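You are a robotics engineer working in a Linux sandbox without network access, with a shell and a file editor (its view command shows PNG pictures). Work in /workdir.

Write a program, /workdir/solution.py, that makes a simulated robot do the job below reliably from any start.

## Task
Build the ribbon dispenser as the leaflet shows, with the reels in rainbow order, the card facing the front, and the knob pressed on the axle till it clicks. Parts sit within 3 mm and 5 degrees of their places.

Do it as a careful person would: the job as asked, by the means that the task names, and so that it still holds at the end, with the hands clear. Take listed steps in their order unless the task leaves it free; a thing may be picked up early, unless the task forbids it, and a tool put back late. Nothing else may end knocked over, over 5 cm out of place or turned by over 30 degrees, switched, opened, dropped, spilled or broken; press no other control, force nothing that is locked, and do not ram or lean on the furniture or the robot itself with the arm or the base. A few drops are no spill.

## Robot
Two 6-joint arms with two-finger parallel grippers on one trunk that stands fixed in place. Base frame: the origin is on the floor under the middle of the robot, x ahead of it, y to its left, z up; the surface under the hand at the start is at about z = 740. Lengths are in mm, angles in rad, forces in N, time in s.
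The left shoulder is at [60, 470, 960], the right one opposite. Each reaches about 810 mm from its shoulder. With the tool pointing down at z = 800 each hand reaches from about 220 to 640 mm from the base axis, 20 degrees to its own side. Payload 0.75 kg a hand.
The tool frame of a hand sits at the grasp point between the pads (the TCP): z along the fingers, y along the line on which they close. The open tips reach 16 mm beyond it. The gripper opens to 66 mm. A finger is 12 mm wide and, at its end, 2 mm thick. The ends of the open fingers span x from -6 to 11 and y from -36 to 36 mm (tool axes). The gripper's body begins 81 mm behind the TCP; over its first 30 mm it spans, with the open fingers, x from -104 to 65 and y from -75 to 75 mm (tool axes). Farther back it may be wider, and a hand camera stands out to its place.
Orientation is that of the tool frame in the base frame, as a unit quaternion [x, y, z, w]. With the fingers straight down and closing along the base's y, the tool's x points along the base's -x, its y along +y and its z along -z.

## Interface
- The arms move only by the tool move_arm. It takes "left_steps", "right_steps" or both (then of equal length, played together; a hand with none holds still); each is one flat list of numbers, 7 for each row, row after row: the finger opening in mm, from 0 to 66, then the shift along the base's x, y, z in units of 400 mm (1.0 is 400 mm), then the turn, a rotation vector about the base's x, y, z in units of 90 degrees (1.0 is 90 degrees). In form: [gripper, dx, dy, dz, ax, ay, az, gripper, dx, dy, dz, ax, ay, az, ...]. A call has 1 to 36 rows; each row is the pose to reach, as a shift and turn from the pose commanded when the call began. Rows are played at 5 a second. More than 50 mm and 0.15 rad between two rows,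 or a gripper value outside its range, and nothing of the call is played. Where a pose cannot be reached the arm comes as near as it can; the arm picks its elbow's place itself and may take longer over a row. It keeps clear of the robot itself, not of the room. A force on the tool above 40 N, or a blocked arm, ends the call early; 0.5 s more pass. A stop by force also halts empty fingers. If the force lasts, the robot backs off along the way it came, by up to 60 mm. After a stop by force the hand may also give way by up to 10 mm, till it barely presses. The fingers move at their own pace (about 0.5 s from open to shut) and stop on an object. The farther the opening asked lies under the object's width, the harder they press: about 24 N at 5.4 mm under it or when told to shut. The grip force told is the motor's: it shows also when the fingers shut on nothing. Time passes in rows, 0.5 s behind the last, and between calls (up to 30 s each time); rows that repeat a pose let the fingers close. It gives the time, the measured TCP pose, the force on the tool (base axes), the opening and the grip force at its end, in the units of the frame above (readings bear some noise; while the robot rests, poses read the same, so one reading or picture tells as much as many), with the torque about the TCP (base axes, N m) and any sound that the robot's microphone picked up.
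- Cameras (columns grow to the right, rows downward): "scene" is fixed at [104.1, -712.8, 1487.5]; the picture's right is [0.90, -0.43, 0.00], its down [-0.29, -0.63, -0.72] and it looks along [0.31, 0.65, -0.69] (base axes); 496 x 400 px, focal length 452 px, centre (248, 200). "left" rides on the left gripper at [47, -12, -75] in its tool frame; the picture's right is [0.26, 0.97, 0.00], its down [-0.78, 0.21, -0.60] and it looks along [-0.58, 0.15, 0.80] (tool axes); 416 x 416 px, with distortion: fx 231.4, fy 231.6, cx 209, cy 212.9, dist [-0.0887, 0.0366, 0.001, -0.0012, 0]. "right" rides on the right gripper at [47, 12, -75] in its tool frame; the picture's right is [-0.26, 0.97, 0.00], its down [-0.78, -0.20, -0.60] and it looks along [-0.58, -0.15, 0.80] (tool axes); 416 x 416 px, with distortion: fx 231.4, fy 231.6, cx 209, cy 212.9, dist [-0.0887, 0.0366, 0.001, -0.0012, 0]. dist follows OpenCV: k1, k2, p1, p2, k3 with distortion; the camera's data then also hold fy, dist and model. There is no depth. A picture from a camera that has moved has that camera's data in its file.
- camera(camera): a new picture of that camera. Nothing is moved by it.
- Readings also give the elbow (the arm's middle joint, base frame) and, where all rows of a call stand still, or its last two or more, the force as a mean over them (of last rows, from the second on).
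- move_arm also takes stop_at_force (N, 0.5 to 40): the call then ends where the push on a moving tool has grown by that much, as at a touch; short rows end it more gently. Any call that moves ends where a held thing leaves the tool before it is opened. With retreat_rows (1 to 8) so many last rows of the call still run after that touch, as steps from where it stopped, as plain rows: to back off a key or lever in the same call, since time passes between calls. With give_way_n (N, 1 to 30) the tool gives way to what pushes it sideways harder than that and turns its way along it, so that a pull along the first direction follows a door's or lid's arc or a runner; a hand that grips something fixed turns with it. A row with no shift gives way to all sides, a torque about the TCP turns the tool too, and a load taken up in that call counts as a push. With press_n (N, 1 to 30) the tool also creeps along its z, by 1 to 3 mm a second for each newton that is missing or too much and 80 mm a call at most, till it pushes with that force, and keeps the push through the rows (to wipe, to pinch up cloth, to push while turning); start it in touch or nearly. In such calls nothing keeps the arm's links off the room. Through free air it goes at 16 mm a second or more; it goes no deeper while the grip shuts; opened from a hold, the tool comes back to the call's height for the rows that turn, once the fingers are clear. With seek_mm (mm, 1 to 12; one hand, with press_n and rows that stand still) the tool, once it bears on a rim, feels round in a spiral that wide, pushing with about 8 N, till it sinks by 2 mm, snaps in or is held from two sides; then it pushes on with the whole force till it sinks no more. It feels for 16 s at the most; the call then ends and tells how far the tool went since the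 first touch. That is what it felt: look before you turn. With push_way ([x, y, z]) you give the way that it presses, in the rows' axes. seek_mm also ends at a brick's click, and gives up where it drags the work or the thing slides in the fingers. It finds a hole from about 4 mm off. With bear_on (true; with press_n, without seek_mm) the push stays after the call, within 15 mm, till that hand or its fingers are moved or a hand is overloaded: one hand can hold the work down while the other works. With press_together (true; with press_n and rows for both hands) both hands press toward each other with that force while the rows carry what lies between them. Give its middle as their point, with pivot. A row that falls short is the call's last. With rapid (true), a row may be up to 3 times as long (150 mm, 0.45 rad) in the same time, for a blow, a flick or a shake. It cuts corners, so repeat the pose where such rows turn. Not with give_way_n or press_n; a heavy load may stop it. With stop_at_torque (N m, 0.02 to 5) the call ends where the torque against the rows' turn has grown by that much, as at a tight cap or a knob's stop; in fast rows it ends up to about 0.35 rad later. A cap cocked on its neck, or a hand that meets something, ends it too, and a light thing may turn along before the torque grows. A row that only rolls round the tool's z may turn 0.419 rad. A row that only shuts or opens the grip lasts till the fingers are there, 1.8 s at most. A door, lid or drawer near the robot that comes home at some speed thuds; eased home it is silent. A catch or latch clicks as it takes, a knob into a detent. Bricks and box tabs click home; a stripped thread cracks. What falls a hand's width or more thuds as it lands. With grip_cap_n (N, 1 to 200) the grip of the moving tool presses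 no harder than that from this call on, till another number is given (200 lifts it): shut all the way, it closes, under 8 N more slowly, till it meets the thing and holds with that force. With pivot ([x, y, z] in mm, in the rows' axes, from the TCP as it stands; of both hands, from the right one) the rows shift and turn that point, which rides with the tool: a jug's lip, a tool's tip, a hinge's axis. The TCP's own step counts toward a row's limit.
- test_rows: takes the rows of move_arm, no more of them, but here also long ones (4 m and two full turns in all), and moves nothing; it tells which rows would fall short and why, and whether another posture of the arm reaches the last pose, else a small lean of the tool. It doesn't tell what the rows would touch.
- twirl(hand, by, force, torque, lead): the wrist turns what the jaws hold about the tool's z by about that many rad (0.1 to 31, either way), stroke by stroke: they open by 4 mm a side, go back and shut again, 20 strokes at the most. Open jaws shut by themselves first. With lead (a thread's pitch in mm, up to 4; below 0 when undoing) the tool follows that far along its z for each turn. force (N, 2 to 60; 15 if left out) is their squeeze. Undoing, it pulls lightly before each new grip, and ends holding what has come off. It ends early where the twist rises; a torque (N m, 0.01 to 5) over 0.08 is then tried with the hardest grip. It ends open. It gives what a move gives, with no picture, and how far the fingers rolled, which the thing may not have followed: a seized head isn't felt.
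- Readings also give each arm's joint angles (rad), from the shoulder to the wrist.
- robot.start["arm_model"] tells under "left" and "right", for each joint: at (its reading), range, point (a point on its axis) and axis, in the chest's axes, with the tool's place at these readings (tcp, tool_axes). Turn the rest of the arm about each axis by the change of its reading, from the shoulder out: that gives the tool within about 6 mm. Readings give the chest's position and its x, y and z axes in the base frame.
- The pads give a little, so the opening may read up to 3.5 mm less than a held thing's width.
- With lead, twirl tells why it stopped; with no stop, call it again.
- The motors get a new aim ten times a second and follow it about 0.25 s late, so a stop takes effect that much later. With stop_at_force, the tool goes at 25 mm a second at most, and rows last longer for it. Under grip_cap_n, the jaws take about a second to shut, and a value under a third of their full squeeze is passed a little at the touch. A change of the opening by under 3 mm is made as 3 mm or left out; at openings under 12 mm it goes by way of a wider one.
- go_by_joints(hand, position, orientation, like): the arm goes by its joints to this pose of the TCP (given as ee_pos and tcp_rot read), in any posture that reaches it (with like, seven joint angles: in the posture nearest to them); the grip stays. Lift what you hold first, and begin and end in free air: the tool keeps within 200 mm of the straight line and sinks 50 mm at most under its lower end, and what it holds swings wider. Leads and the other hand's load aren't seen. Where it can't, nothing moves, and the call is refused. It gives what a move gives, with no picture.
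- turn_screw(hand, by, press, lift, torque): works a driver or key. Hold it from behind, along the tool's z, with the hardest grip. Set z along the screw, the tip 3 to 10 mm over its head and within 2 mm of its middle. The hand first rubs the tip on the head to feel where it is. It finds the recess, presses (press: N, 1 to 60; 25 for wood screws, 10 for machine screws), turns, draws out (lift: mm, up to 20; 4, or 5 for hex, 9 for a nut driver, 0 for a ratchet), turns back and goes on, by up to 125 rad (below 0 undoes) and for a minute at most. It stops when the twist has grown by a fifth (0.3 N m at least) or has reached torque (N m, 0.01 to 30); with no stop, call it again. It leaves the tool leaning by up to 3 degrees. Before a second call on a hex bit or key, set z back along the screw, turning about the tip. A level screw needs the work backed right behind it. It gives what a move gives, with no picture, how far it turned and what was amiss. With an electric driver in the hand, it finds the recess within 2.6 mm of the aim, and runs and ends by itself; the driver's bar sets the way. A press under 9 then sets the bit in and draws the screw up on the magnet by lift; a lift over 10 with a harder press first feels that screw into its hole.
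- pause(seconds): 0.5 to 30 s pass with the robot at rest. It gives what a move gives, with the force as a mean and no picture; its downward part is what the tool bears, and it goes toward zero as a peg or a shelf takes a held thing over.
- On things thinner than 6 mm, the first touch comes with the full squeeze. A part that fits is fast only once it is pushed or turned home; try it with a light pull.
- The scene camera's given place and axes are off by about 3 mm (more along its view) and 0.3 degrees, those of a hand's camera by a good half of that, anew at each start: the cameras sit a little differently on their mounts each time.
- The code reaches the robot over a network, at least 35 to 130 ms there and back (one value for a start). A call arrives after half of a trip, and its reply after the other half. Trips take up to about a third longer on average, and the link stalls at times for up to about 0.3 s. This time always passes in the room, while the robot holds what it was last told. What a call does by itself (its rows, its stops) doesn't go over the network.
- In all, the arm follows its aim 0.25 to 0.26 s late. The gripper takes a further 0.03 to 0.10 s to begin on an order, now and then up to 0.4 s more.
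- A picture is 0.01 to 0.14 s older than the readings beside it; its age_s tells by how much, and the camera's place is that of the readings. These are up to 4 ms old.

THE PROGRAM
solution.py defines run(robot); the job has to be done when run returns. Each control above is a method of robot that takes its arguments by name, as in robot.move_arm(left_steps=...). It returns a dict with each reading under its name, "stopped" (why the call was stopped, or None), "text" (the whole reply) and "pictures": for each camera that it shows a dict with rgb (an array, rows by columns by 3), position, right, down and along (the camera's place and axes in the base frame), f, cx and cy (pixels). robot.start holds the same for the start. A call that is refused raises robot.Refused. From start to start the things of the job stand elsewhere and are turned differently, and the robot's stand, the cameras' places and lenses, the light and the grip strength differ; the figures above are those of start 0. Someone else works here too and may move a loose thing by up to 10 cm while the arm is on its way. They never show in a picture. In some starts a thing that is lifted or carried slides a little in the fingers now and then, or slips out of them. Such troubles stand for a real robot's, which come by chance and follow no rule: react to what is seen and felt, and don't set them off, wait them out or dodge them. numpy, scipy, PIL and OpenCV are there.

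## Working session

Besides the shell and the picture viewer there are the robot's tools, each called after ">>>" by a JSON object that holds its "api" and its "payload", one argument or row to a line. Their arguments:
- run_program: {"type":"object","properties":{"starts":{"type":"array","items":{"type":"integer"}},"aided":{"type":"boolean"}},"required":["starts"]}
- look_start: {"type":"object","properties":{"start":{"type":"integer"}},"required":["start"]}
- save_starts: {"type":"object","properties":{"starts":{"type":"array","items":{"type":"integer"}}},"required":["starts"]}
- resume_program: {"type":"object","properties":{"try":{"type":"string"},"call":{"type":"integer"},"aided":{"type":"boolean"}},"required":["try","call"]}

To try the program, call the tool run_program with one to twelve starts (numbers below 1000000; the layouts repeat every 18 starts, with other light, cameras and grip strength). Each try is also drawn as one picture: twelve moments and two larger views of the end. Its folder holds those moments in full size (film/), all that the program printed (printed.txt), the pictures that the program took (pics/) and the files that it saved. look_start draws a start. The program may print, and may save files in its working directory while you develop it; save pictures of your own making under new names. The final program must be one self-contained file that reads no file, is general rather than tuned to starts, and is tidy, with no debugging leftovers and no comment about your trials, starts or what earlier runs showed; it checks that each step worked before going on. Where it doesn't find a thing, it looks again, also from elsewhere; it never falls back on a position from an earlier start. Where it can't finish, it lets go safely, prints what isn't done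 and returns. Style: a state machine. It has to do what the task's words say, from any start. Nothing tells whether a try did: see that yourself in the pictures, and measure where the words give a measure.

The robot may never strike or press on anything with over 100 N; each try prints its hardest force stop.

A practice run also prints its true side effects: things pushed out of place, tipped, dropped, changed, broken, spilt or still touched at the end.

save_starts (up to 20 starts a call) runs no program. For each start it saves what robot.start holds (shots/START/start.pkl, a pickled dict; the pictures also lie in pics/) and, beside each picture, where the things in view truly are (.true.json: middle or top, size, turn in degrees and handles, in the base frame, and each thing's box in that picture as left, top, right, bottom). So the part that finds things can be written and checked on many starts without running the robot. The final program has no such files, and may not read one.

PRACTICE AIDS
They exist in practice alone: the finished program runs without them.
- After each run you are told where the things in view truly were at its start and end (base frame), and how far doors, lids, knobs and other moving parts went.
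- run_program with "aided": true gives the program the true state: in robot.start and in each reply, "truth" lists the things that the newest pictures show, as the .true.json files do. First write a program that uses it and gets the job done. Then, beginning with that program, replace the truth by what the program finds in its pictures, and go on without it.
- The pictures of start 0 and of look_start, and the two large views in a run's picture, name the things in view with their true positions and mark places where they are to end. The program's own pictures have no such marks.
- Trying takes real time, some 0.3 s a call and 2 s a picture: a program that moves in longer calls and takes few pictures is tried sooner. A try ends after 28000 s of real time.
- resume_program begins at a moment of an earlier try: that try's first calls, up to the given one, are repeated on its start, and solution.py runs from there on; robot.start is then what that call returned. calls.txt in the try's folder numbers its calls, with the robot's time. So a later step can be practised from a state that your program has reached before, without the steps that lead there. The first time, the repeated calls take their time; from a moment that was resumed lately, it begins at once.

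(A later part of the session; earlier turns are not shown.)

View /workdir/tmp/scene_0.png

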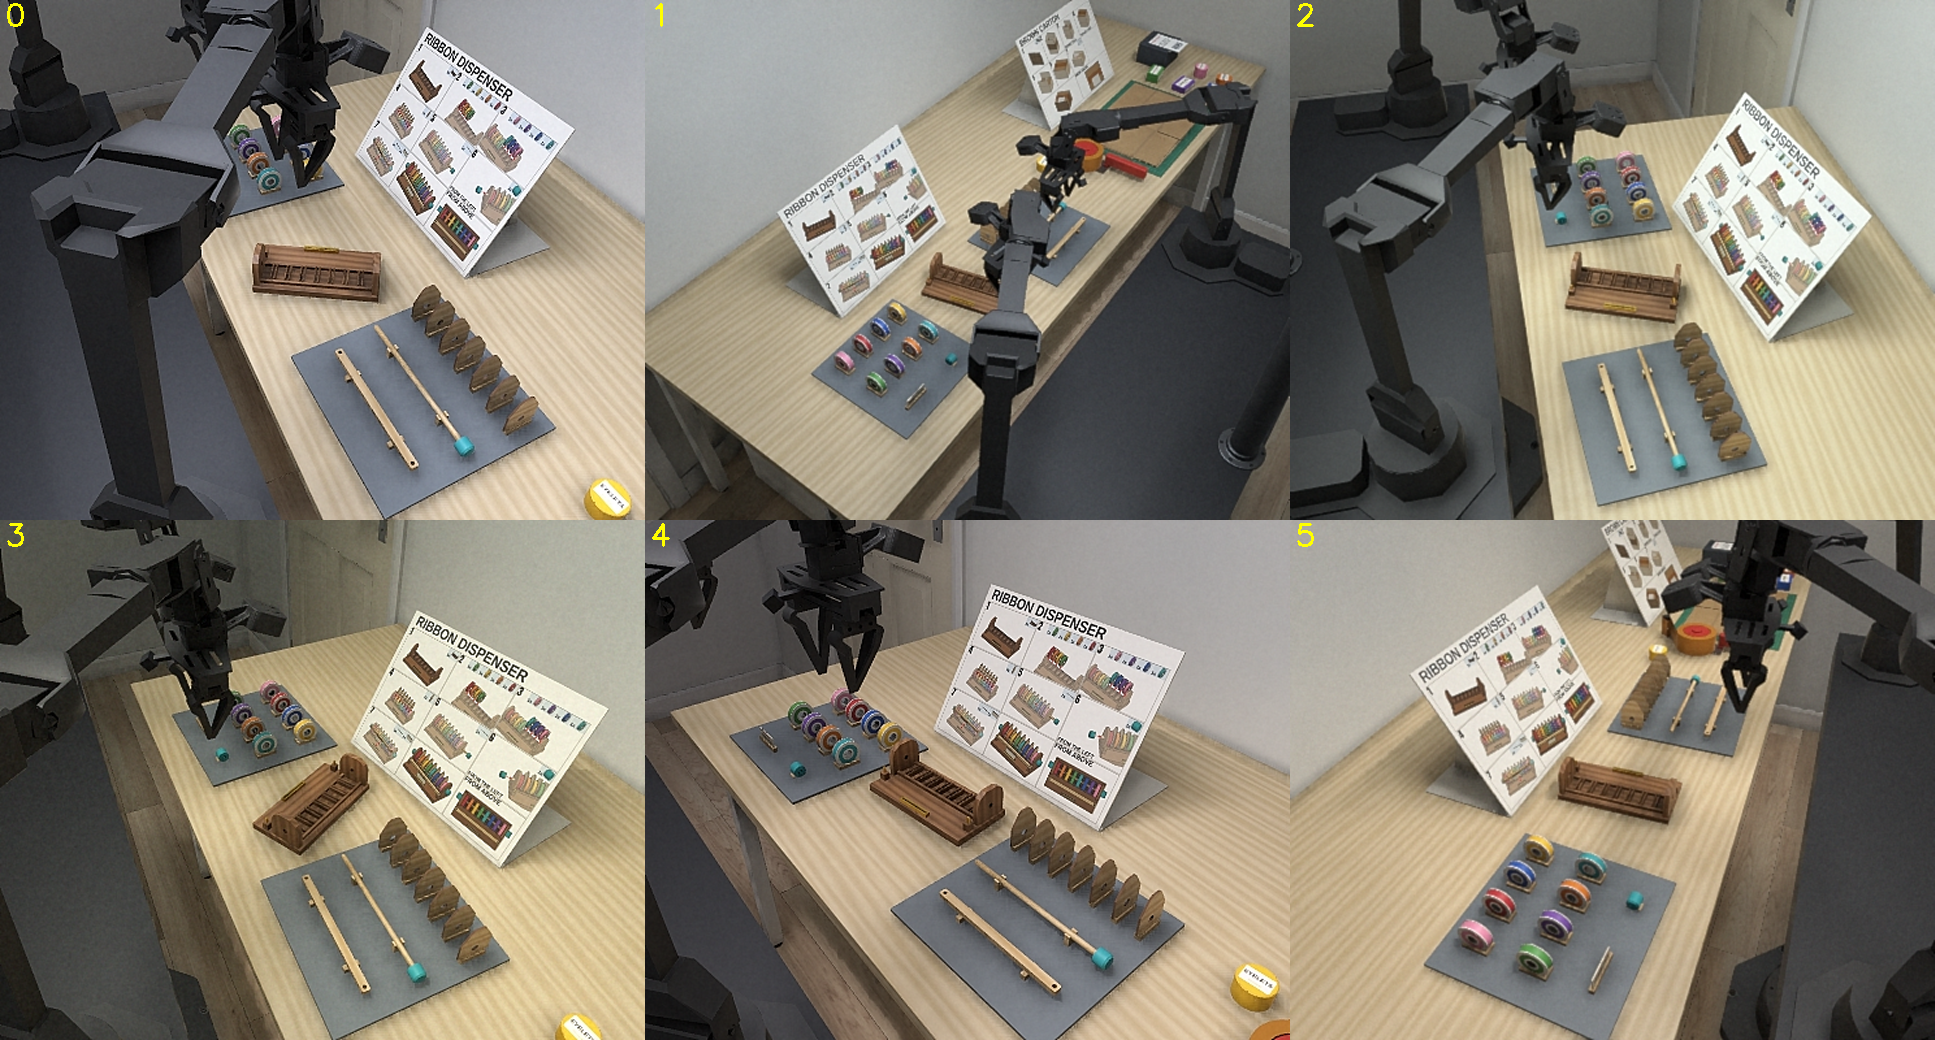

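View /workdir/tmp/scene_6.png

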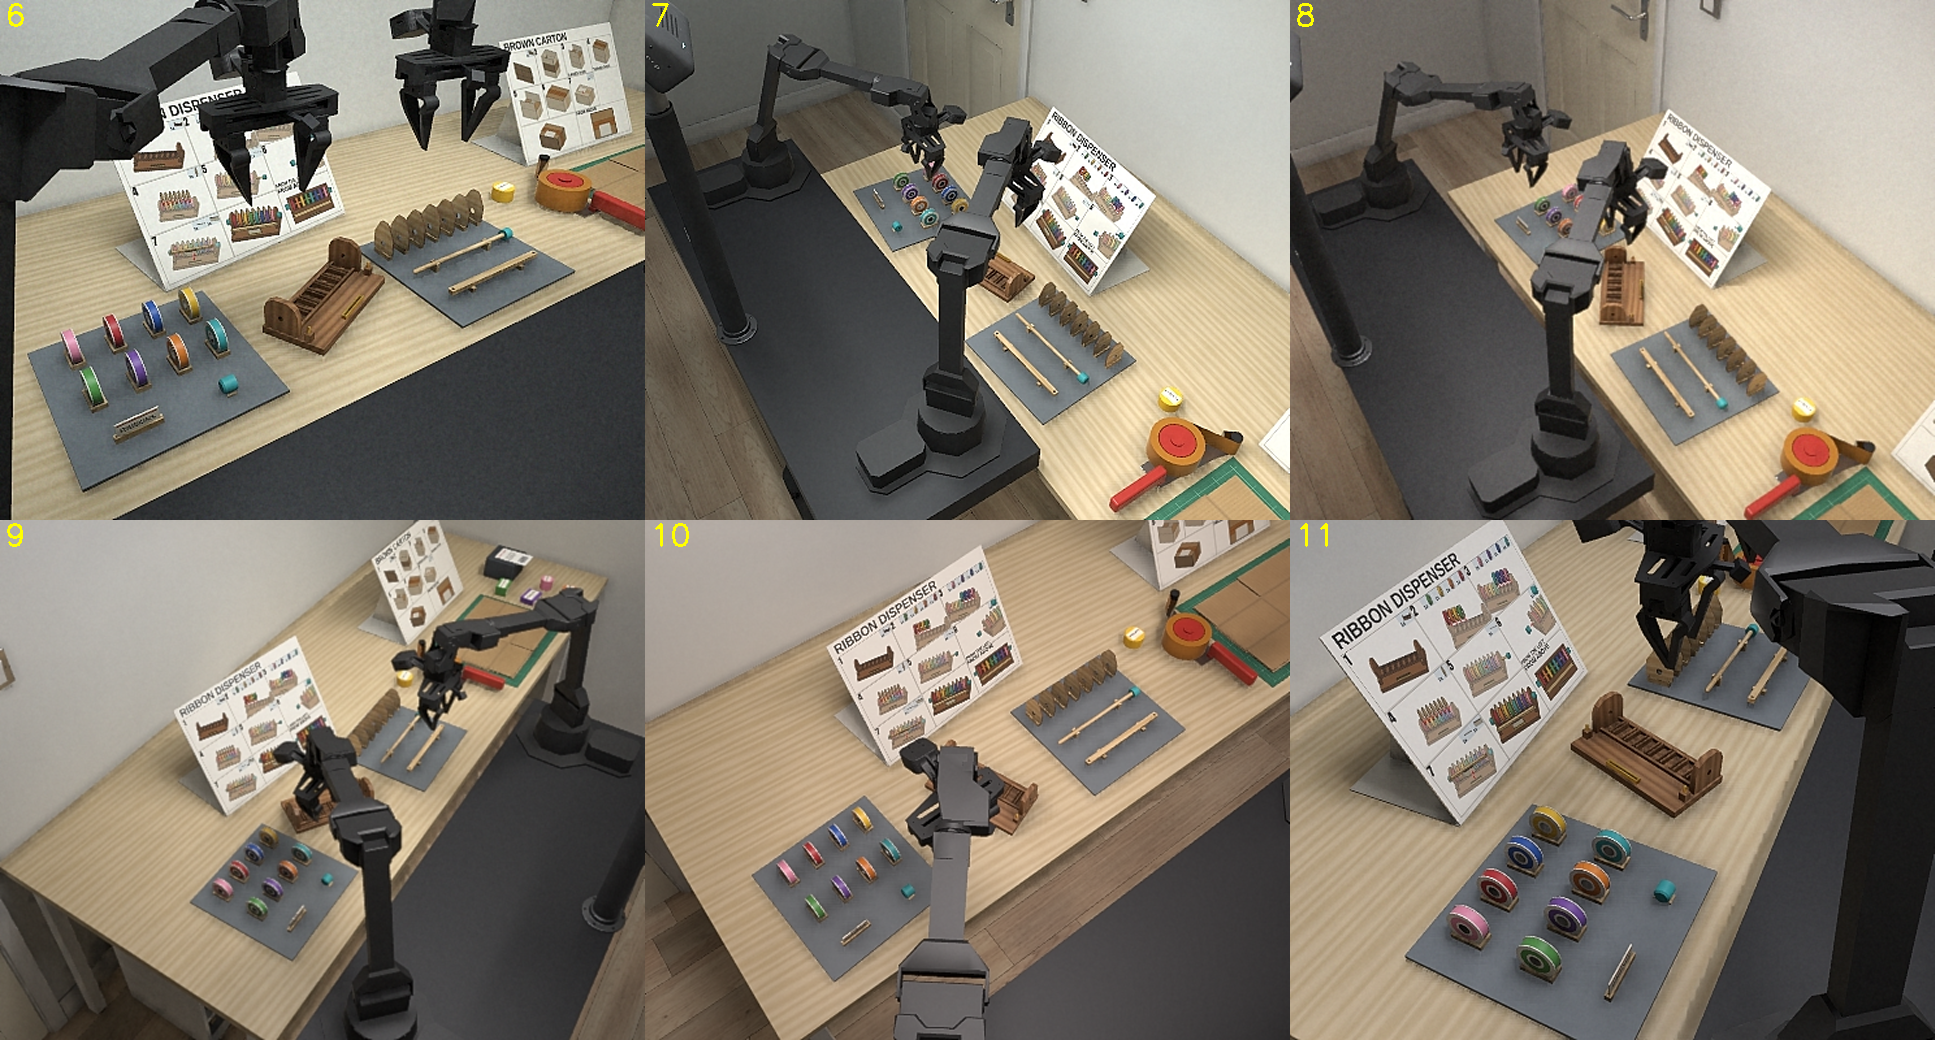

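View /workdir/tmp/scene_12.png

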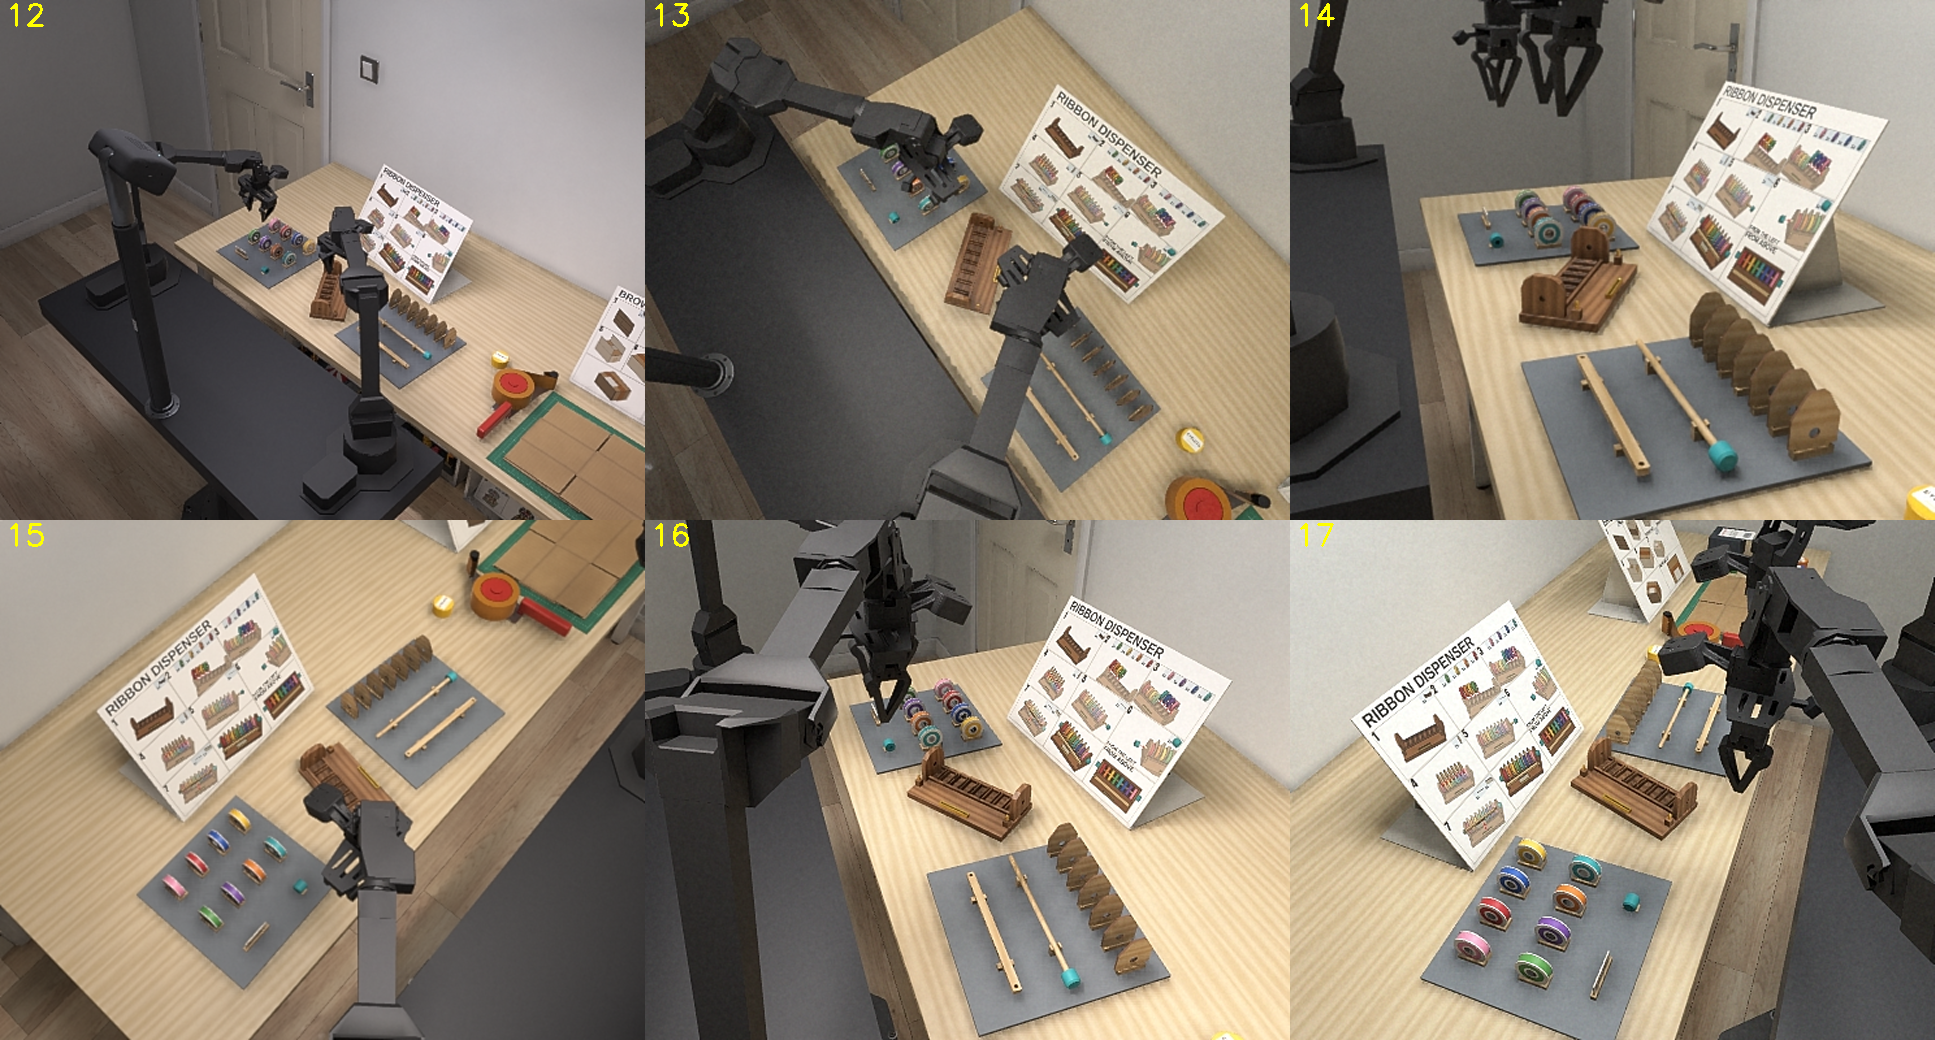

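```bash
cd /workdir; cat > base.py <<'E'
import pickle, json, numpy as np, cv2
from scipy.spatial.transform import Rotation as Rot
def unit(v):
    v=np.asarray(v,float); return v/np.linalg.norm(v)
def rv(v): return Rot.from_rotvec(v).as_matrix()
def T_of(R,p):
    T=np.eye(4); T[:3,:3]=R; T[:3,3]=p; return T
def cam_T(pic):
    R=np.array([pic['right'],pic['down'],pic['along']],float).T
    u,_,vt=np.linalg.svd(R)
    return T_of(u@vt,pic['position'])
def ray(pic,uv):
    K=np.array([[pic['f'],0,pic['cx']],[0,pic.get('fy',pic['f']),pic['cy']],[0,0,1.]])
    d=np.array(pic.get('dist',np.zeros(5)),float)
    n=cv2.undistortPoints(np.array(uv,float).reshape(-1,1,2),K,d).reshape(-1,2)
    return np.c_[n,np.ones(len(n))]
def on_z(pic,uv,z,T=None):
    T=cam_T(pic) if T is None else T
    d=ray(pic,uv)@T[:3,:3].T
    return T[:3,3]+d*((z-T[2,3])/d[:,2])[:,None]
def load(i): return pickle.load(open(f'/workdir/shots/{i}/start.pkl','rb'))
E
python3 -c "
from base import *
s=load(0);p=s['pictures']['scene']
print(on_z(p,[(361,213),(279,128)],742))
for z in (900,950,1000): print(z,on_z(p,[(326,20),(443,98)],z))
for h in ['left','right']:
    P=s['pictures'][h]; T=cam_T(P); Tt=T_of(Rot.from_quat(s[h+'_tcp_rot']).as_matrix(),s[h+'_ee_pos']); print(np.round(np.linalg.inv(Tt)@T,4))
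for i in range(1,5):
  s=load(i)
  for h in ['left']:
    P=s['pictures'][h]; T=cam_T(P); Tt=T_of(Rot.from_quat(s[h+'_tcp_rot']).as_matrix(),s[h+'_ee_pos']); print(np.round(np.linalg.inv(Tt)@T,4)[:3], P['f'],P['fy'],P['cx'],P['cy'],P['dist'],P['rgb'].shape)
"

```

```text
[[ 651.86087019 -161.20625434  742.        ]
 [ 640.18280029  219.28054545  742.        ]]
900 [[943.30772828 485.42576394 900.        ]
 [949.50849178 -36.90092249 900.        ]]
950 [[871.88579396 383.44910318 950.        ]
 [877.55883291 -94.42424824 950.        ]]
1000 [[ 800.46385963  281.47244242 1000.        ]
 [ 805.60917403 -151.94757398 1000.        ]]
[[ 2.55400e-01 -7.77200e-01 -5.75100e-01  4.91026e+01]
 [ 9.66800e-01  2.05300e-01  1.51800e-01 -1.26948e+01]
 [ 1.00000e-04 -5.94800e-01  8.03900e-01 -7.56082e+01]
 [ 0.00000e+00  0.00000e+00  0.00000e+00  1.00000e+00]]
[[-2.55000e-01 -7.76600e-01 -5.76100e-01  4.65035e+01]
 [ 9.66900e-01 -2.03900e-01 -1.53200e-01  1.39931e+01]
 [ 1.40000e-03 -5.96100e-01  8.02900e-01 -7.58290e+01]
 [ 0.00000e+00  0.00000e+00  0.00000e+00  1.00000e+00]]
[[ 2.55700e-01 -7.75900e-01 -5.76800e-01  4.73550e+01]
 [ 9.66800e-01  2.04900e-01  1.52900e-01 -1.10901e+01]
 [-4.00000e-04 -5.96700e-01  8.02500e-01 -7.57558e+01]] 231.4 231.6 209.0 212.9 [-0.0887  0.0366  0.001  -0.0012  0.    ] (416, 416, 3)
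[[ 2.55000e-01 -7.76300e-01 -5.76500e-01  4.81280e+01]
 [ 9.66900e-01  2.05000e-01  1.51600e-01 -1.18907e+01]
 [ 5.00000e-04 -5.96100e-01  8.02900e-01 -7.53601e+01]] 231.4 231.6 209.0 212.9 [-0.0887  0.0366  0.001  -0.0012  0.    ] (416, 416, 3)
[[ 2.55900e-01 -7.75100e-01 -5.77700e-01  4.81069e+01]
 [ 9.66700e-01  2.05800e-01  1.52100e-01 -1.13413e+01]
 [ 1.00000e-03 -5.97400e-01  8.02000e-01 -7.57348e+01]] 231.4 231.6 209.0 212.9 [-0.0887  0.0366  0.001  -0.0012  0.    ] (416, 416, 3)
[[ 2.56600e-01 -7.75400e-01 -5.77000e-01  4.58047e+01]
 [ 9.66500e-01  2.03900e-01  1.55800e-01 -1.29442e+01]
 [-3.20000e-03 -5.97700e-01  8.01700e-01 -7.54692e+01]] 231.4 231.6 209.0 212.9 [-0.0887  0.0366  0.001  -0.0012  0.    ] (416, 416, 3)
```

```bash
cd /workdir; cat > xlib.py <<'E'
import pickle, json, os, time, numpy as np, cv2
from scipy.spatial.transform import Rotation as Rot
def unit(v):
    v=np.asarray(v,float); return v/np.linalg.norm(v)
def rv(v): return Rot.from_rotvec(v).as_matrix()
def logR(R): return Rot.from_matrix(R).as_rotvec()
def T_of(R,p):
    T=np.eye(4); T[:3,:3]=R; T[:3,3]=p; return T
inv=np.linalg.inv
def cam_T(pic):
    R=np.array([pic['right'],pic['down'],pic['along']],float).T
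    u,_,vt=np.linalg.svd(R)
    return T_of(u@vt,pic['position'])
DOWN=np.diag([-1.,1,-1])
class Arm:
    def __init__(s,robot,name):
        s.r=robot; s.n=name; s.last=robot.start
        s.cmd=s.read(); s.grip=66.
        s.X=inv(s.read())@cam_T(robot.start['pictures'][name]) if name in robot.start.get('pictures',{}) else None
    def read(s):
        return T_of(Rot.from_quat(s.last[s.n+'_tcp_rot']).as_matrix(),s.last[s.n+'_ee_pos'])
    def rows(s,T,grip=None,step=35.,astep=0.13,hold=1):
        g=s.grip if grip is None else grip
        d=T[:3,3]-s.cmd[:3,3]; w=logR(T[:3,:3]@s.cmd[:3,:3].T)
        n=int(max(1,np.ceil(np.linalg.norm(d)/step),np.ceil(np.linalg.norm(w)/astep)))
        rows=[]
        for k in list(range(1,n+1))+[n]*hold:
            rows+= [g]+list(d*k/n/400)+list(w*k/n/(np.pi/2))
        return [float(x) for x in rows]
    def go(s,T,grip=None,step=35.,astep=0.13,hold=1,**kw):
        rows=s.rows(T,grip,step,astep,hold)
        s.last=s.r.move_arm(**{s.n+'_steps':rows},**kw)
        s.cmd=T.copy()
        if grip is not None: s.grip=grip
        e=inv(T)@s.read()
        print(s.n,'cmd',np.round(T[:3,3],1),'err',np.round(s.read()[:3,3]-T[:3,3],1),np.round(np.degrees(logR(s.read()[:3,:3]@T[:3,:3].T)),1),'F',s.last[s.n+'_wrist_force'],'stop',s.last['stopped'],'t',s.last['t'],list(s.last.get('pictures',{})))
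        return s.last
    def look_from(s,pos,target,up):
        z=unit(np.array(target,float)-pos); y=unit(np.array(up,float)-z*np.dot(up,z)); x=np.cross(y,z)
        return T_of(np.array([x,y,z]).T,pos)@inv(s.X)
LOG=[]
def shot(robot,cam,tag=''):
    r=robot.camera(camera=cam); LOG.append((tag,cam,r)); return r
def dump(name='log.pkl'):
    pickle.dump(LOG,open(name,'wb'))
E
cat > e1.py <<'E'
def run(robot):
    print(os.getcwd(), os.listdir('.'))
    L=Arm(robot,'left'); R=Arm(robot,'right')
    R.go(T_of(DOWN,[300,-400,1050]))
    print(R.last['text'])
    n=np.array([-0.87,0,0.5]); up=np.array([0.5,0,0.87]); o=np.array([646,30,742.])
    for (v,u) in [(215,125),(215,0),(130,0),(130,125),(50,125),(50,0)]:
        c=o+up*v+np.array([0,u,0])
        a=np.array([-0.80,0.1,0.6]) if v>100 else np.array([-0.7,0.1,0.7])
        L.go(L.look_from(c+unit(a)*150,c+up*15,[0,0,1]))
        r=shot(robot,'left')
    print(r['text'])
    L.go(T_of(DOWN,[300,400,1050]))
    for (v,u) in [(215,-125),(130,-125),(50,-125)]:
        c=o+up*v+np.array([0,u,0])
        a=np.array([-0.80,-0.1,0.6]) if v>100 else np.array([-0.7,-0.1,0.7])
        R.go(R.look_from(c+unit(a)*150,c+up*15,[0,0,1]))
        shot(robot,'right')
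    dump()
E
cat xlib.py e1.py > solution.py
```

```text
(no output)
```

>>> {"api": "run_program", "payload": {
  "starts": [0],
  "aided": true
}}

```text
start 0: the program ran to its end; ended at 22 s after 20 calls; force stops 0; side effects: none; picture: runs/003_start0/film.png
truly, at the start (base frame, mm): ribbon stand middle [409.0, -47.0, 776.0], turned 149.0 degrees; ribbon reel middle [515.0, 331.0, 772.0], turned 179.0 degrees; ribbon reel middle [419.0, 272.0, 772.0], turned 179.0 degrees; ribbon reel middle [514.0, 211.0, 772.0], turned 179.0 degrees; ribbon reel middle [420.0, 392.0, 772.0], turned 179.0 degrees; ribbon reel middle [419.0, 212.0, 772.0], turned 179.0 degrees; ribbon reel middle [514.0, 271.0, 772.0], turned 179.0 degrees; ribbon reel middle [420.0, 332.0, 772.0], turned 179.0 degrees; ribbon reel middle [515.0, 391.0, 772.0], turned 179.0 degrees; plywood divider middle [525.0, -212.0, 782.0], turned 2.0 degrees; plywood divider middle [526.0, -250.0, 782.0], turned 2.0 degrees; plywood divider middle [528.0, -288.0, 782.0], turned 2.0 degrees; plywood divider middle [529.0, -326.0, 782.0], turned 2.0 degrees; plywood divider middle [530.0, -364.0, 782.0], turned 2.0 degrees; plywood divider middle [532.0, -402.0, 782.0], turned 2.0 degrees; plywood divider middle [533.0, -440.0, 782.0], turned 2.0 degrees
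truly, at the end (base frame, mm): ribbon stand middle [409.0, -47.0, 776.0], turned 149.0 degrees; ribbon reel middle [515.0, 331.0, 772.0], turned 179.0 degrees; ribbon reel middle [419.0, 272.0, 772.0], turned 179.0 degrees; ribbon reel middle [514.0, 211.0, 772.0], turned 179.0 degrees; ribbon reel middle [420.0, 392.0, 772.0], turned 179.0 degrees; ribbon reel middle [419.0, 212.0, 772.0], turned 179.0 degrees; ribbon reel middle [514.0, 271.0, 772.0], turned 179.0 degrees; ribbon reel middle [420.0, 332.0, 772.0], turned 179.0 degrees; ribbon reel middle [515.0, 391.0, 772.0], turned 179.0 degrees; plywood divider middle [525.0, -212.0, 782.0], turned 2.0 degrees; plywood divider middle [526.0, -250.0, 782.0], turned 2.0 degrees; plywood divider middle [528.0, -288.0, 782.0], turned 2.0 degrees; plywood divider middle [529.0, -326.0, 782.0], turned 2.0 degrees; plywood divider middle [530.0, -364.0, 782.0], turned 2.0 degrees; plywood divider middle [532.0, -402.0, 782.0], turned 2.0 degrees; plywood divider middle [533.0, -440.0, 782.0], turned 2.0 degrees
/workdir/runs/003_start0 ['.link', 'solution.py', 'printed.txt', 'pics']
right cmd [ 300. -400. 1050.] err [ 1.2 -0.5  1. ] [ 0.2  0.7 -0.1] F [7.2, 3.3, 3.8] stop None t 2.3 []
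t: 2.3
left_ee_pos: [322.2, 149.5, 1048.7]
left_tcp_rot: [0.0, 1.0, 0.004, -0.002]
left_wrist_force: [-0.2, 0.8, -1.7]
left_ft_torque: [-0.1, -0.06, 0.0]
left_grip_width: 65.9
left_finger_force: 0.0
left_joint angles: [0.887, 0.194, 0.0, 1.36, 0.0, 1.599, 0.885]
left_elbow: [133.0, 379.9, 1242.9]
right_ee_pos: [301.2, -400.5, 1051.0]
right_tcp_rot: [0.001, 1.0, 0.002, -0.006]
right_wrist_force: [7.2, 3.3, 3.8]
right_ft_torque: [-0.15, 0.31, -0.05]
right_grip_width: 65.9
right_finger_force: 0.1
right_joint angles: [0.276, -0.349, 0.0, 1.958, 0.007, 1.543, 0.276]
right_elbow: [14.9, -483.0, 1262.0]
right joints allow a turn about the tool's z of: [2.793, -3.316]
chest position: [-0.2, 0.0, 960.0]
chest axes: [[1.0, 0.0, 0.0], [0.0, 1.0, 0.0], [0.0, 0.0, 1.0]]
left cmd [709.4 160.8 968.3] err [-130.9   -2.9   16.6] [-0.4  9.1  6.9] F [0.4, 0.0, 0.6] stop None t 4.8 []
left cmd [709.4  35.8 968.3] err [-127.8  119.8   23.9] [-1.3  7.7  6.9] F [2.0, -0.4, 1.2] stop None t 5.7 []
left cmd [666.9  35.8 894.3] err [-133.1  122.1   14.7] [-0.4  9.   6.7] F [-5.8, 4.5, -3.3] stop None t 7.3 []
left cmd [666.9 160.8 894.3] err [-133.1  118.9   11.2] [-0.3  9.6  6.9] F [11.9, -6.2, -1.0] stop None t 9.0 []
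left cmd [632.8 160.8 830.5] err [-130.6  120.2   32.3] [-0.3  7.4  7.3] F [1.7, -1.2, 3.3] stop None t 10.4 []
left cmd [632.8  35.8 830.5] err [-134.3  121.9   25.8] [0.2 7.7 6.9] F [-11.4, 8.2, -0.3] stop None t 12.1 []
taken
left cmd [ 300.  400. 1050.] err [-129.6  118.4   27.1] [-1.6  8.   7. ] F [2.4, -0.4, -5.2] stop None t 16.2 []
right cmd [ 707.6 -102.8  967.1] err [-101.7  -75.6   19.2] [ 1.2  5.7 -5. ] F [-8.8, -5.2, -1.6] stop None t 19.2 []
right cmd [ 665.1 -102.8  893.2] err [-104.4  -77.5   -3.4] [-0.5  8.3 -5.1] F [15.1, 9.4, -0.3] stop None t 20.8 []
right cmd [ 630.9 -102.9  829.6] err [-103.7  -76.9   18.9] [ 0.   5.9 -5.6] F [4.3, 1.4, 2.3] stop None t 22.3 []
```

```bash
cd /workdir; ls runs/003_start0 runs/003_start0/pics; cat runs/003_start0/calls.txt; cat > mont.py <<'E'
import sys, numpy as np, cv2, glob
from PIL import Image
def mont(files,out,cols=3,scale=1.5,rot=False):
    ims=[]
    for f in files:
        im=np.array(Image.open(f).convert('RGB'))
        if rot: im=im[::-1,::-1].copy()
        im=cv2.resize(im,None,fx=scale,fy=scale,interpolation=cv2.INTER_CUBIC)
        cv2.putText(im,f.split('/')[-1][:-4],(5,18),0,0.6,(255,0,255),2)
        ims.append(im)
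    h=max(i.shape[0] for i in ims); w=max(i.shape[1] for i in ims)
    rows=-(-len(ims)//cols)
    M=np.zeros((rows*h,cols*w,3),np.uint8)
    for k,im in enumerate(ims): M[k//cols*h:k//cols*h+im.shape[0],k%cols*w:k%cols*w+im.shape[1]]=im
    Image.fromarray(M).save(out)
if __name__=='__main__':
    mont(sys.argv[5:],sys.argv[1],int(sys.argv[2]),float(sys.argv[3]),sys.argv[4]=='r')
E
python3 mont.py tmp/m.png 3 1.4 n $(ls runs/003_start0/pics/*.png | grep -v 000_)
```

```text
runs/003_start0:
calls.txt
film
film.png
log.pkl
pics
printed.txt
solution.py

runs/003_start0/pics:
000_left.json
000_left.png
000_right.json
000_right.png
000_scene.json
000_scene.png
003_left.json
003_left.png
006_left.json
006_left.png
008_left.json
008_left.png
010_left.json
010_left.png
012_left.json
012_left.png
015_left.json
015_left.png
019_right.json
019_right.png
021_right.json
021_right.png
023_right.json
023_right.png
1 2.3 s move_arm
2 4.8 s move_arm
3 4.9 s camera
4 5.7 s move_arm
5 5.8 s camera
6 7.3 s move_arm
7 7.4 s camera
8 9.0 s move_arm
9 9.0 s camera
10 10.4 s move_arm
11 10.5 s camera
12 12.1 s move_arm
13 12.2 s camera
14 16.2 s move_arm
15 19.2 s move_arm
16 19.3 s camera
17 20.8 s move_arm
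18 20.9 s camera
19 22.3 s move_arm
20 22.4 s camera
```

View /workdir/tmp/m.png

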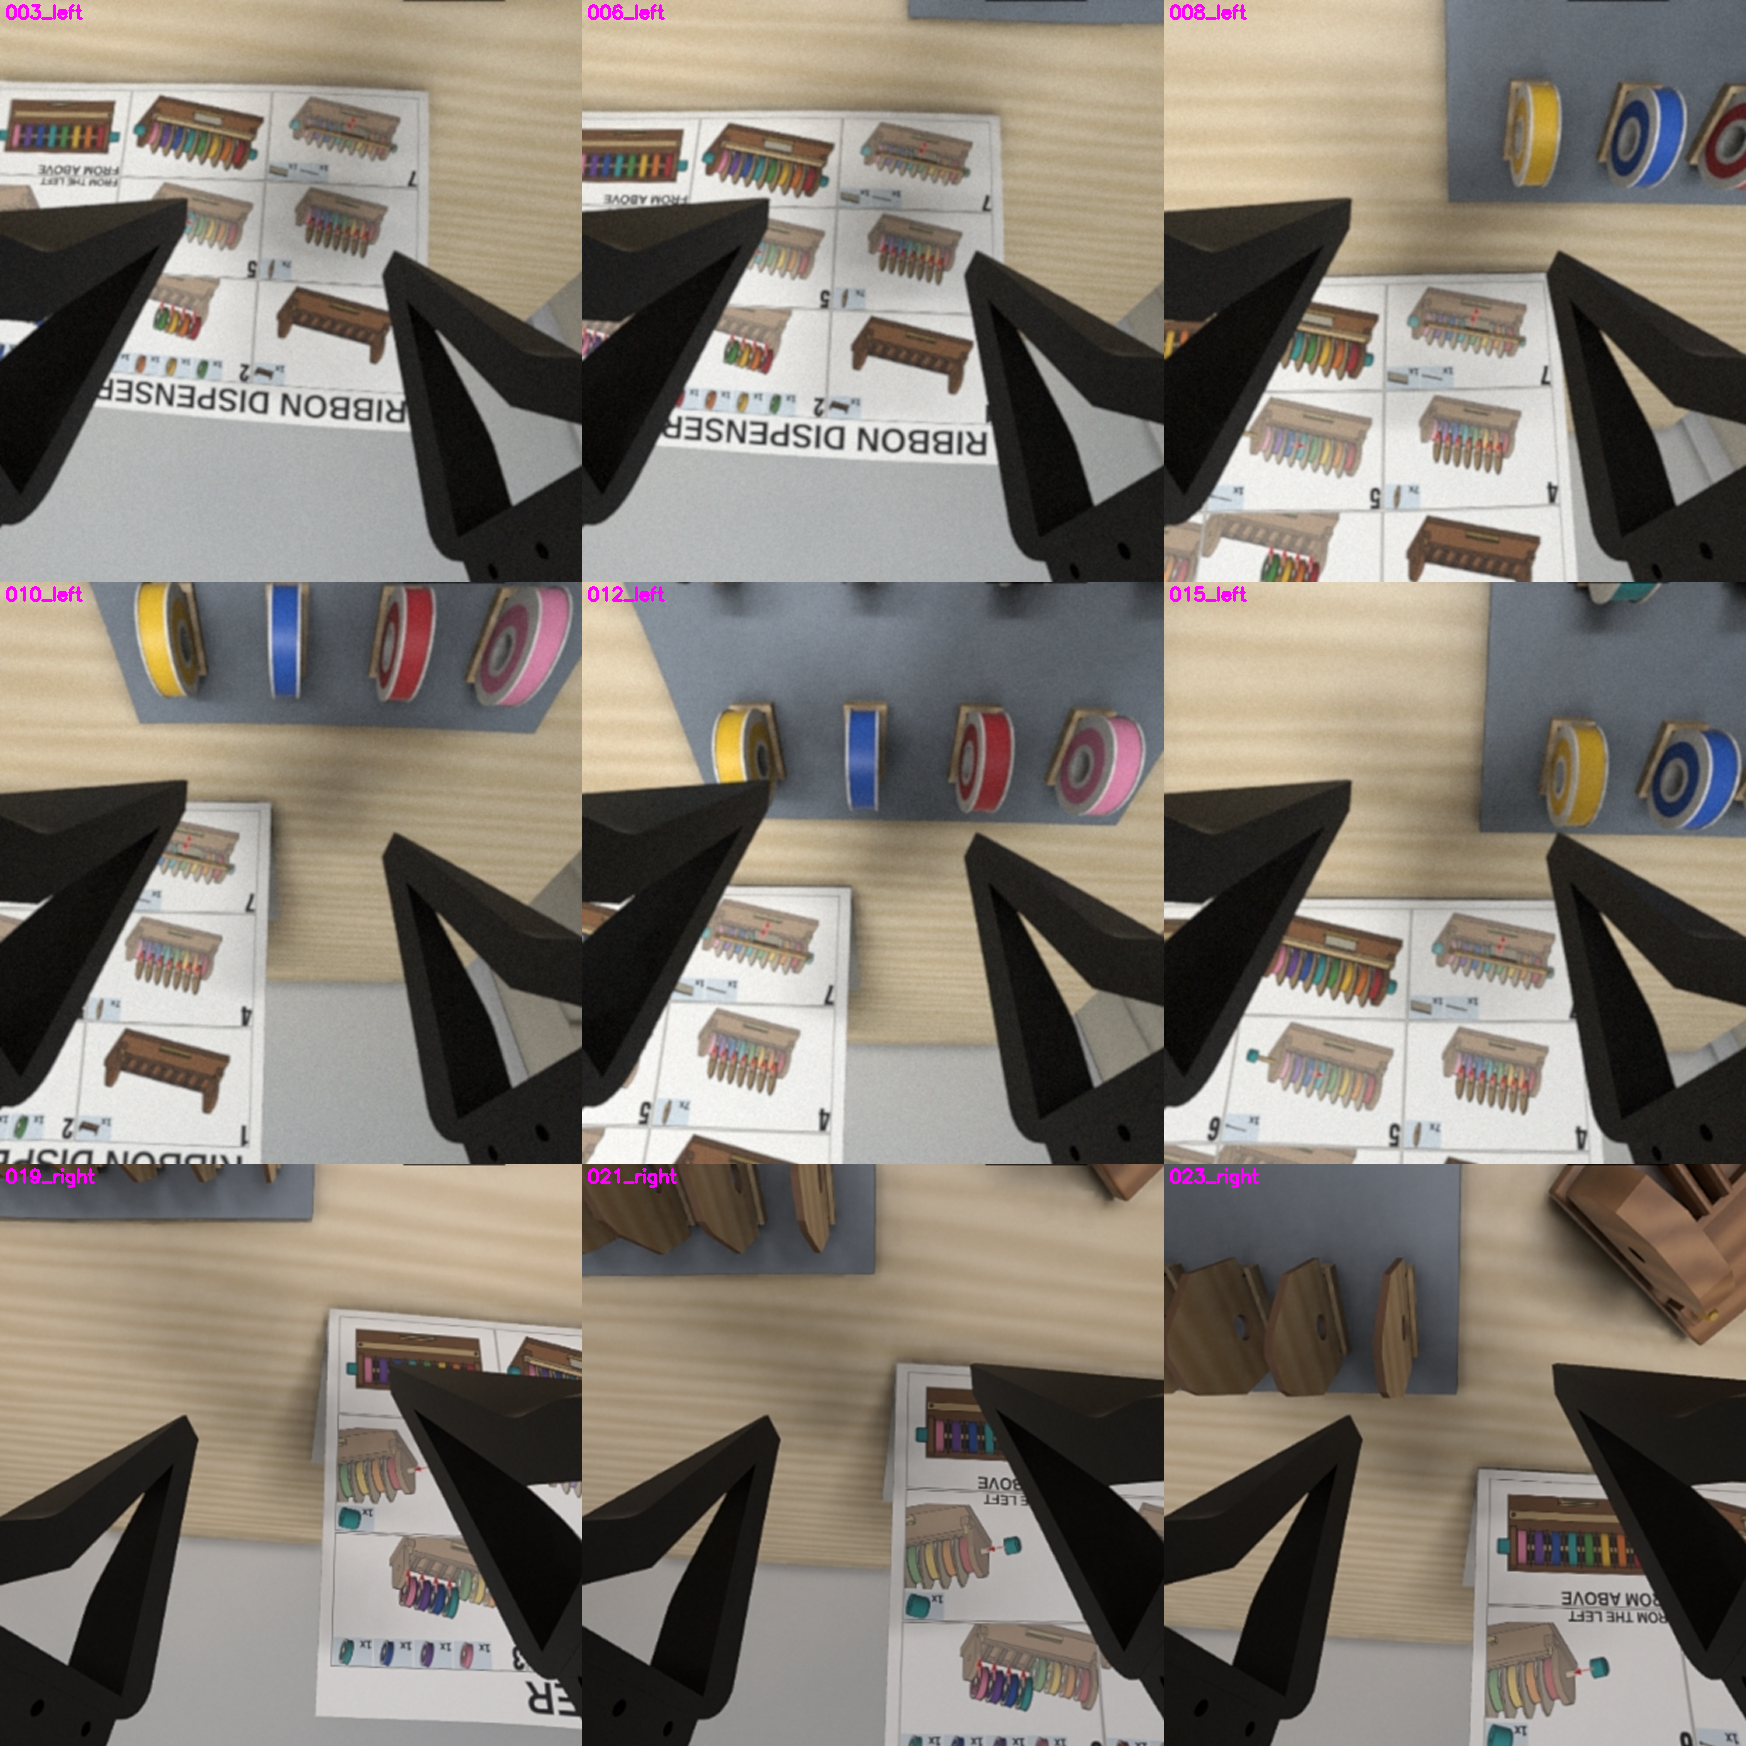

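```bash
cd /workdir; python3 - <<'E'
import pickle
L=pickle.load(open('runs/003_start0/log.pkl','rb'))
r=L[-1][2]
print(r.keys()); print(r['text']); print(set(t['name'] for l in L for t in l[2]['truth'])); print(r['truth'][0])
E
cat >> xlib.py <<'E'
UP,FORE,HAND,BEND=305.9,300.0,199.7,0.1974
LIM=np.array([[-3.05433,3.05433],[-1.81514,1.22173],[0.03491,3.10669],[-3.05433,3.05433],[-1.8326,2.19911],[-3.05433,3.05433]])
def Rx(a): return rv([a,0,0])
def Ry(a): return rv([0,a,0])
def Rz(a): return rv([0,0,a])
def ik(side,T):
    "side +1 left, -1 right; joints in a mirror-free convention: yaw, shoulder, elbow, roll, pitch, roll"
    w=T[:3,3]-HAND*T[:3,2]-np.array([60,470*side,960.])
    yaw=np.arctan2(w[1],w[0]); r=np.hypot(w[0],w[1]); d=np.linalg.norm(w)
    if d>=UP+FORE: return None
    a=np.arccos((UP**2+d*d-FORE**2)/(2*UP*d)); b=np.arccos((FORE**2+d*d-UP**2)/(2*FORE*d))
    e=np.arctan2(r,w[2]); q2=e-a-BEND; q4=e+b-q2
    F=Rz(yaw)@Ry(q2+q4-np.pi/2)
    M=F.T@T[:3,:3]@np.array([[0,0,-1],[0,1,0],[1,0,0.]])
    q6=np.arccos(np.clip(M[0,0],-1,1)); q5=np.arctan2(M[1,0],-M[2,0]); q7=np.arctan2(M[0,1],M[0,2])
    return np.array([yaw,q2,q4,q5,q6,q7]),d
def ok(side,T,dmax=595):
    r=ik(side,T)
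    return r is not None and r[1]<dmax and np.all(r[0]>LIM[:,0]+.03) and np.all(r[0]<LIM[:,1]-.03)
E
python3 - <<'E'
from xlib import *
import pickle
L=pickle.load(open('/workdir/runs/003_start0/log.pkl','rb'))
for _,c,r in L:
    T=T_of(Rot.from_quat(r[c+'_tcp_rot']).as_matrix(),r[c+'_ee_pos']) if c+'_tcp_rot' in r else None
    if T is not None:
        q=ik(1 if c=='left' else -1,T); print(np.round(q[0],3),q[1],r[c+'_joint angles'])
s=pickle.load(open('/workdir/shots/0/start.pkl','rb'))
for c in ['left','right']:
    r=s;T=T_of(Rot.from_quat(r[c+'_tcp_rot']).as_matrix(),r[c+'_ee_pos'])
    q=ik(1 if c=='left' else -1,T); print(np.round(q[0],3),q[1],r[c+'_joint angles'])
E
```

```text
dict_keys(['stopped', 'text', 'taken', 'truth', 'pictures'])
taken
{'axle rod', 'plywood divider', 'ribbon stand', 'ribbon reel'}
{'name': 'ribbon stand', 'centre': [409.0, -47.0, 776.0], 'size': [216.0, 110.0, 72.0], 'yaw': 149.0, 'tilt': 0, 'foot_top_z': [740.0, 811.0]}
[-0.886  0.191  1.362  0.002  1.597 -0.886] 505.9915888789453 [0.887, 0.192, 0.0, 1.36, 0.0, 1.599, 0.885]
[ 0.88   0.151  1.292 -0.002  1.708  0.88 ] 517.4753159163713 [0.88, 0.154, 0.0, 1.29, -0.002, 1.709, 0.878]
```

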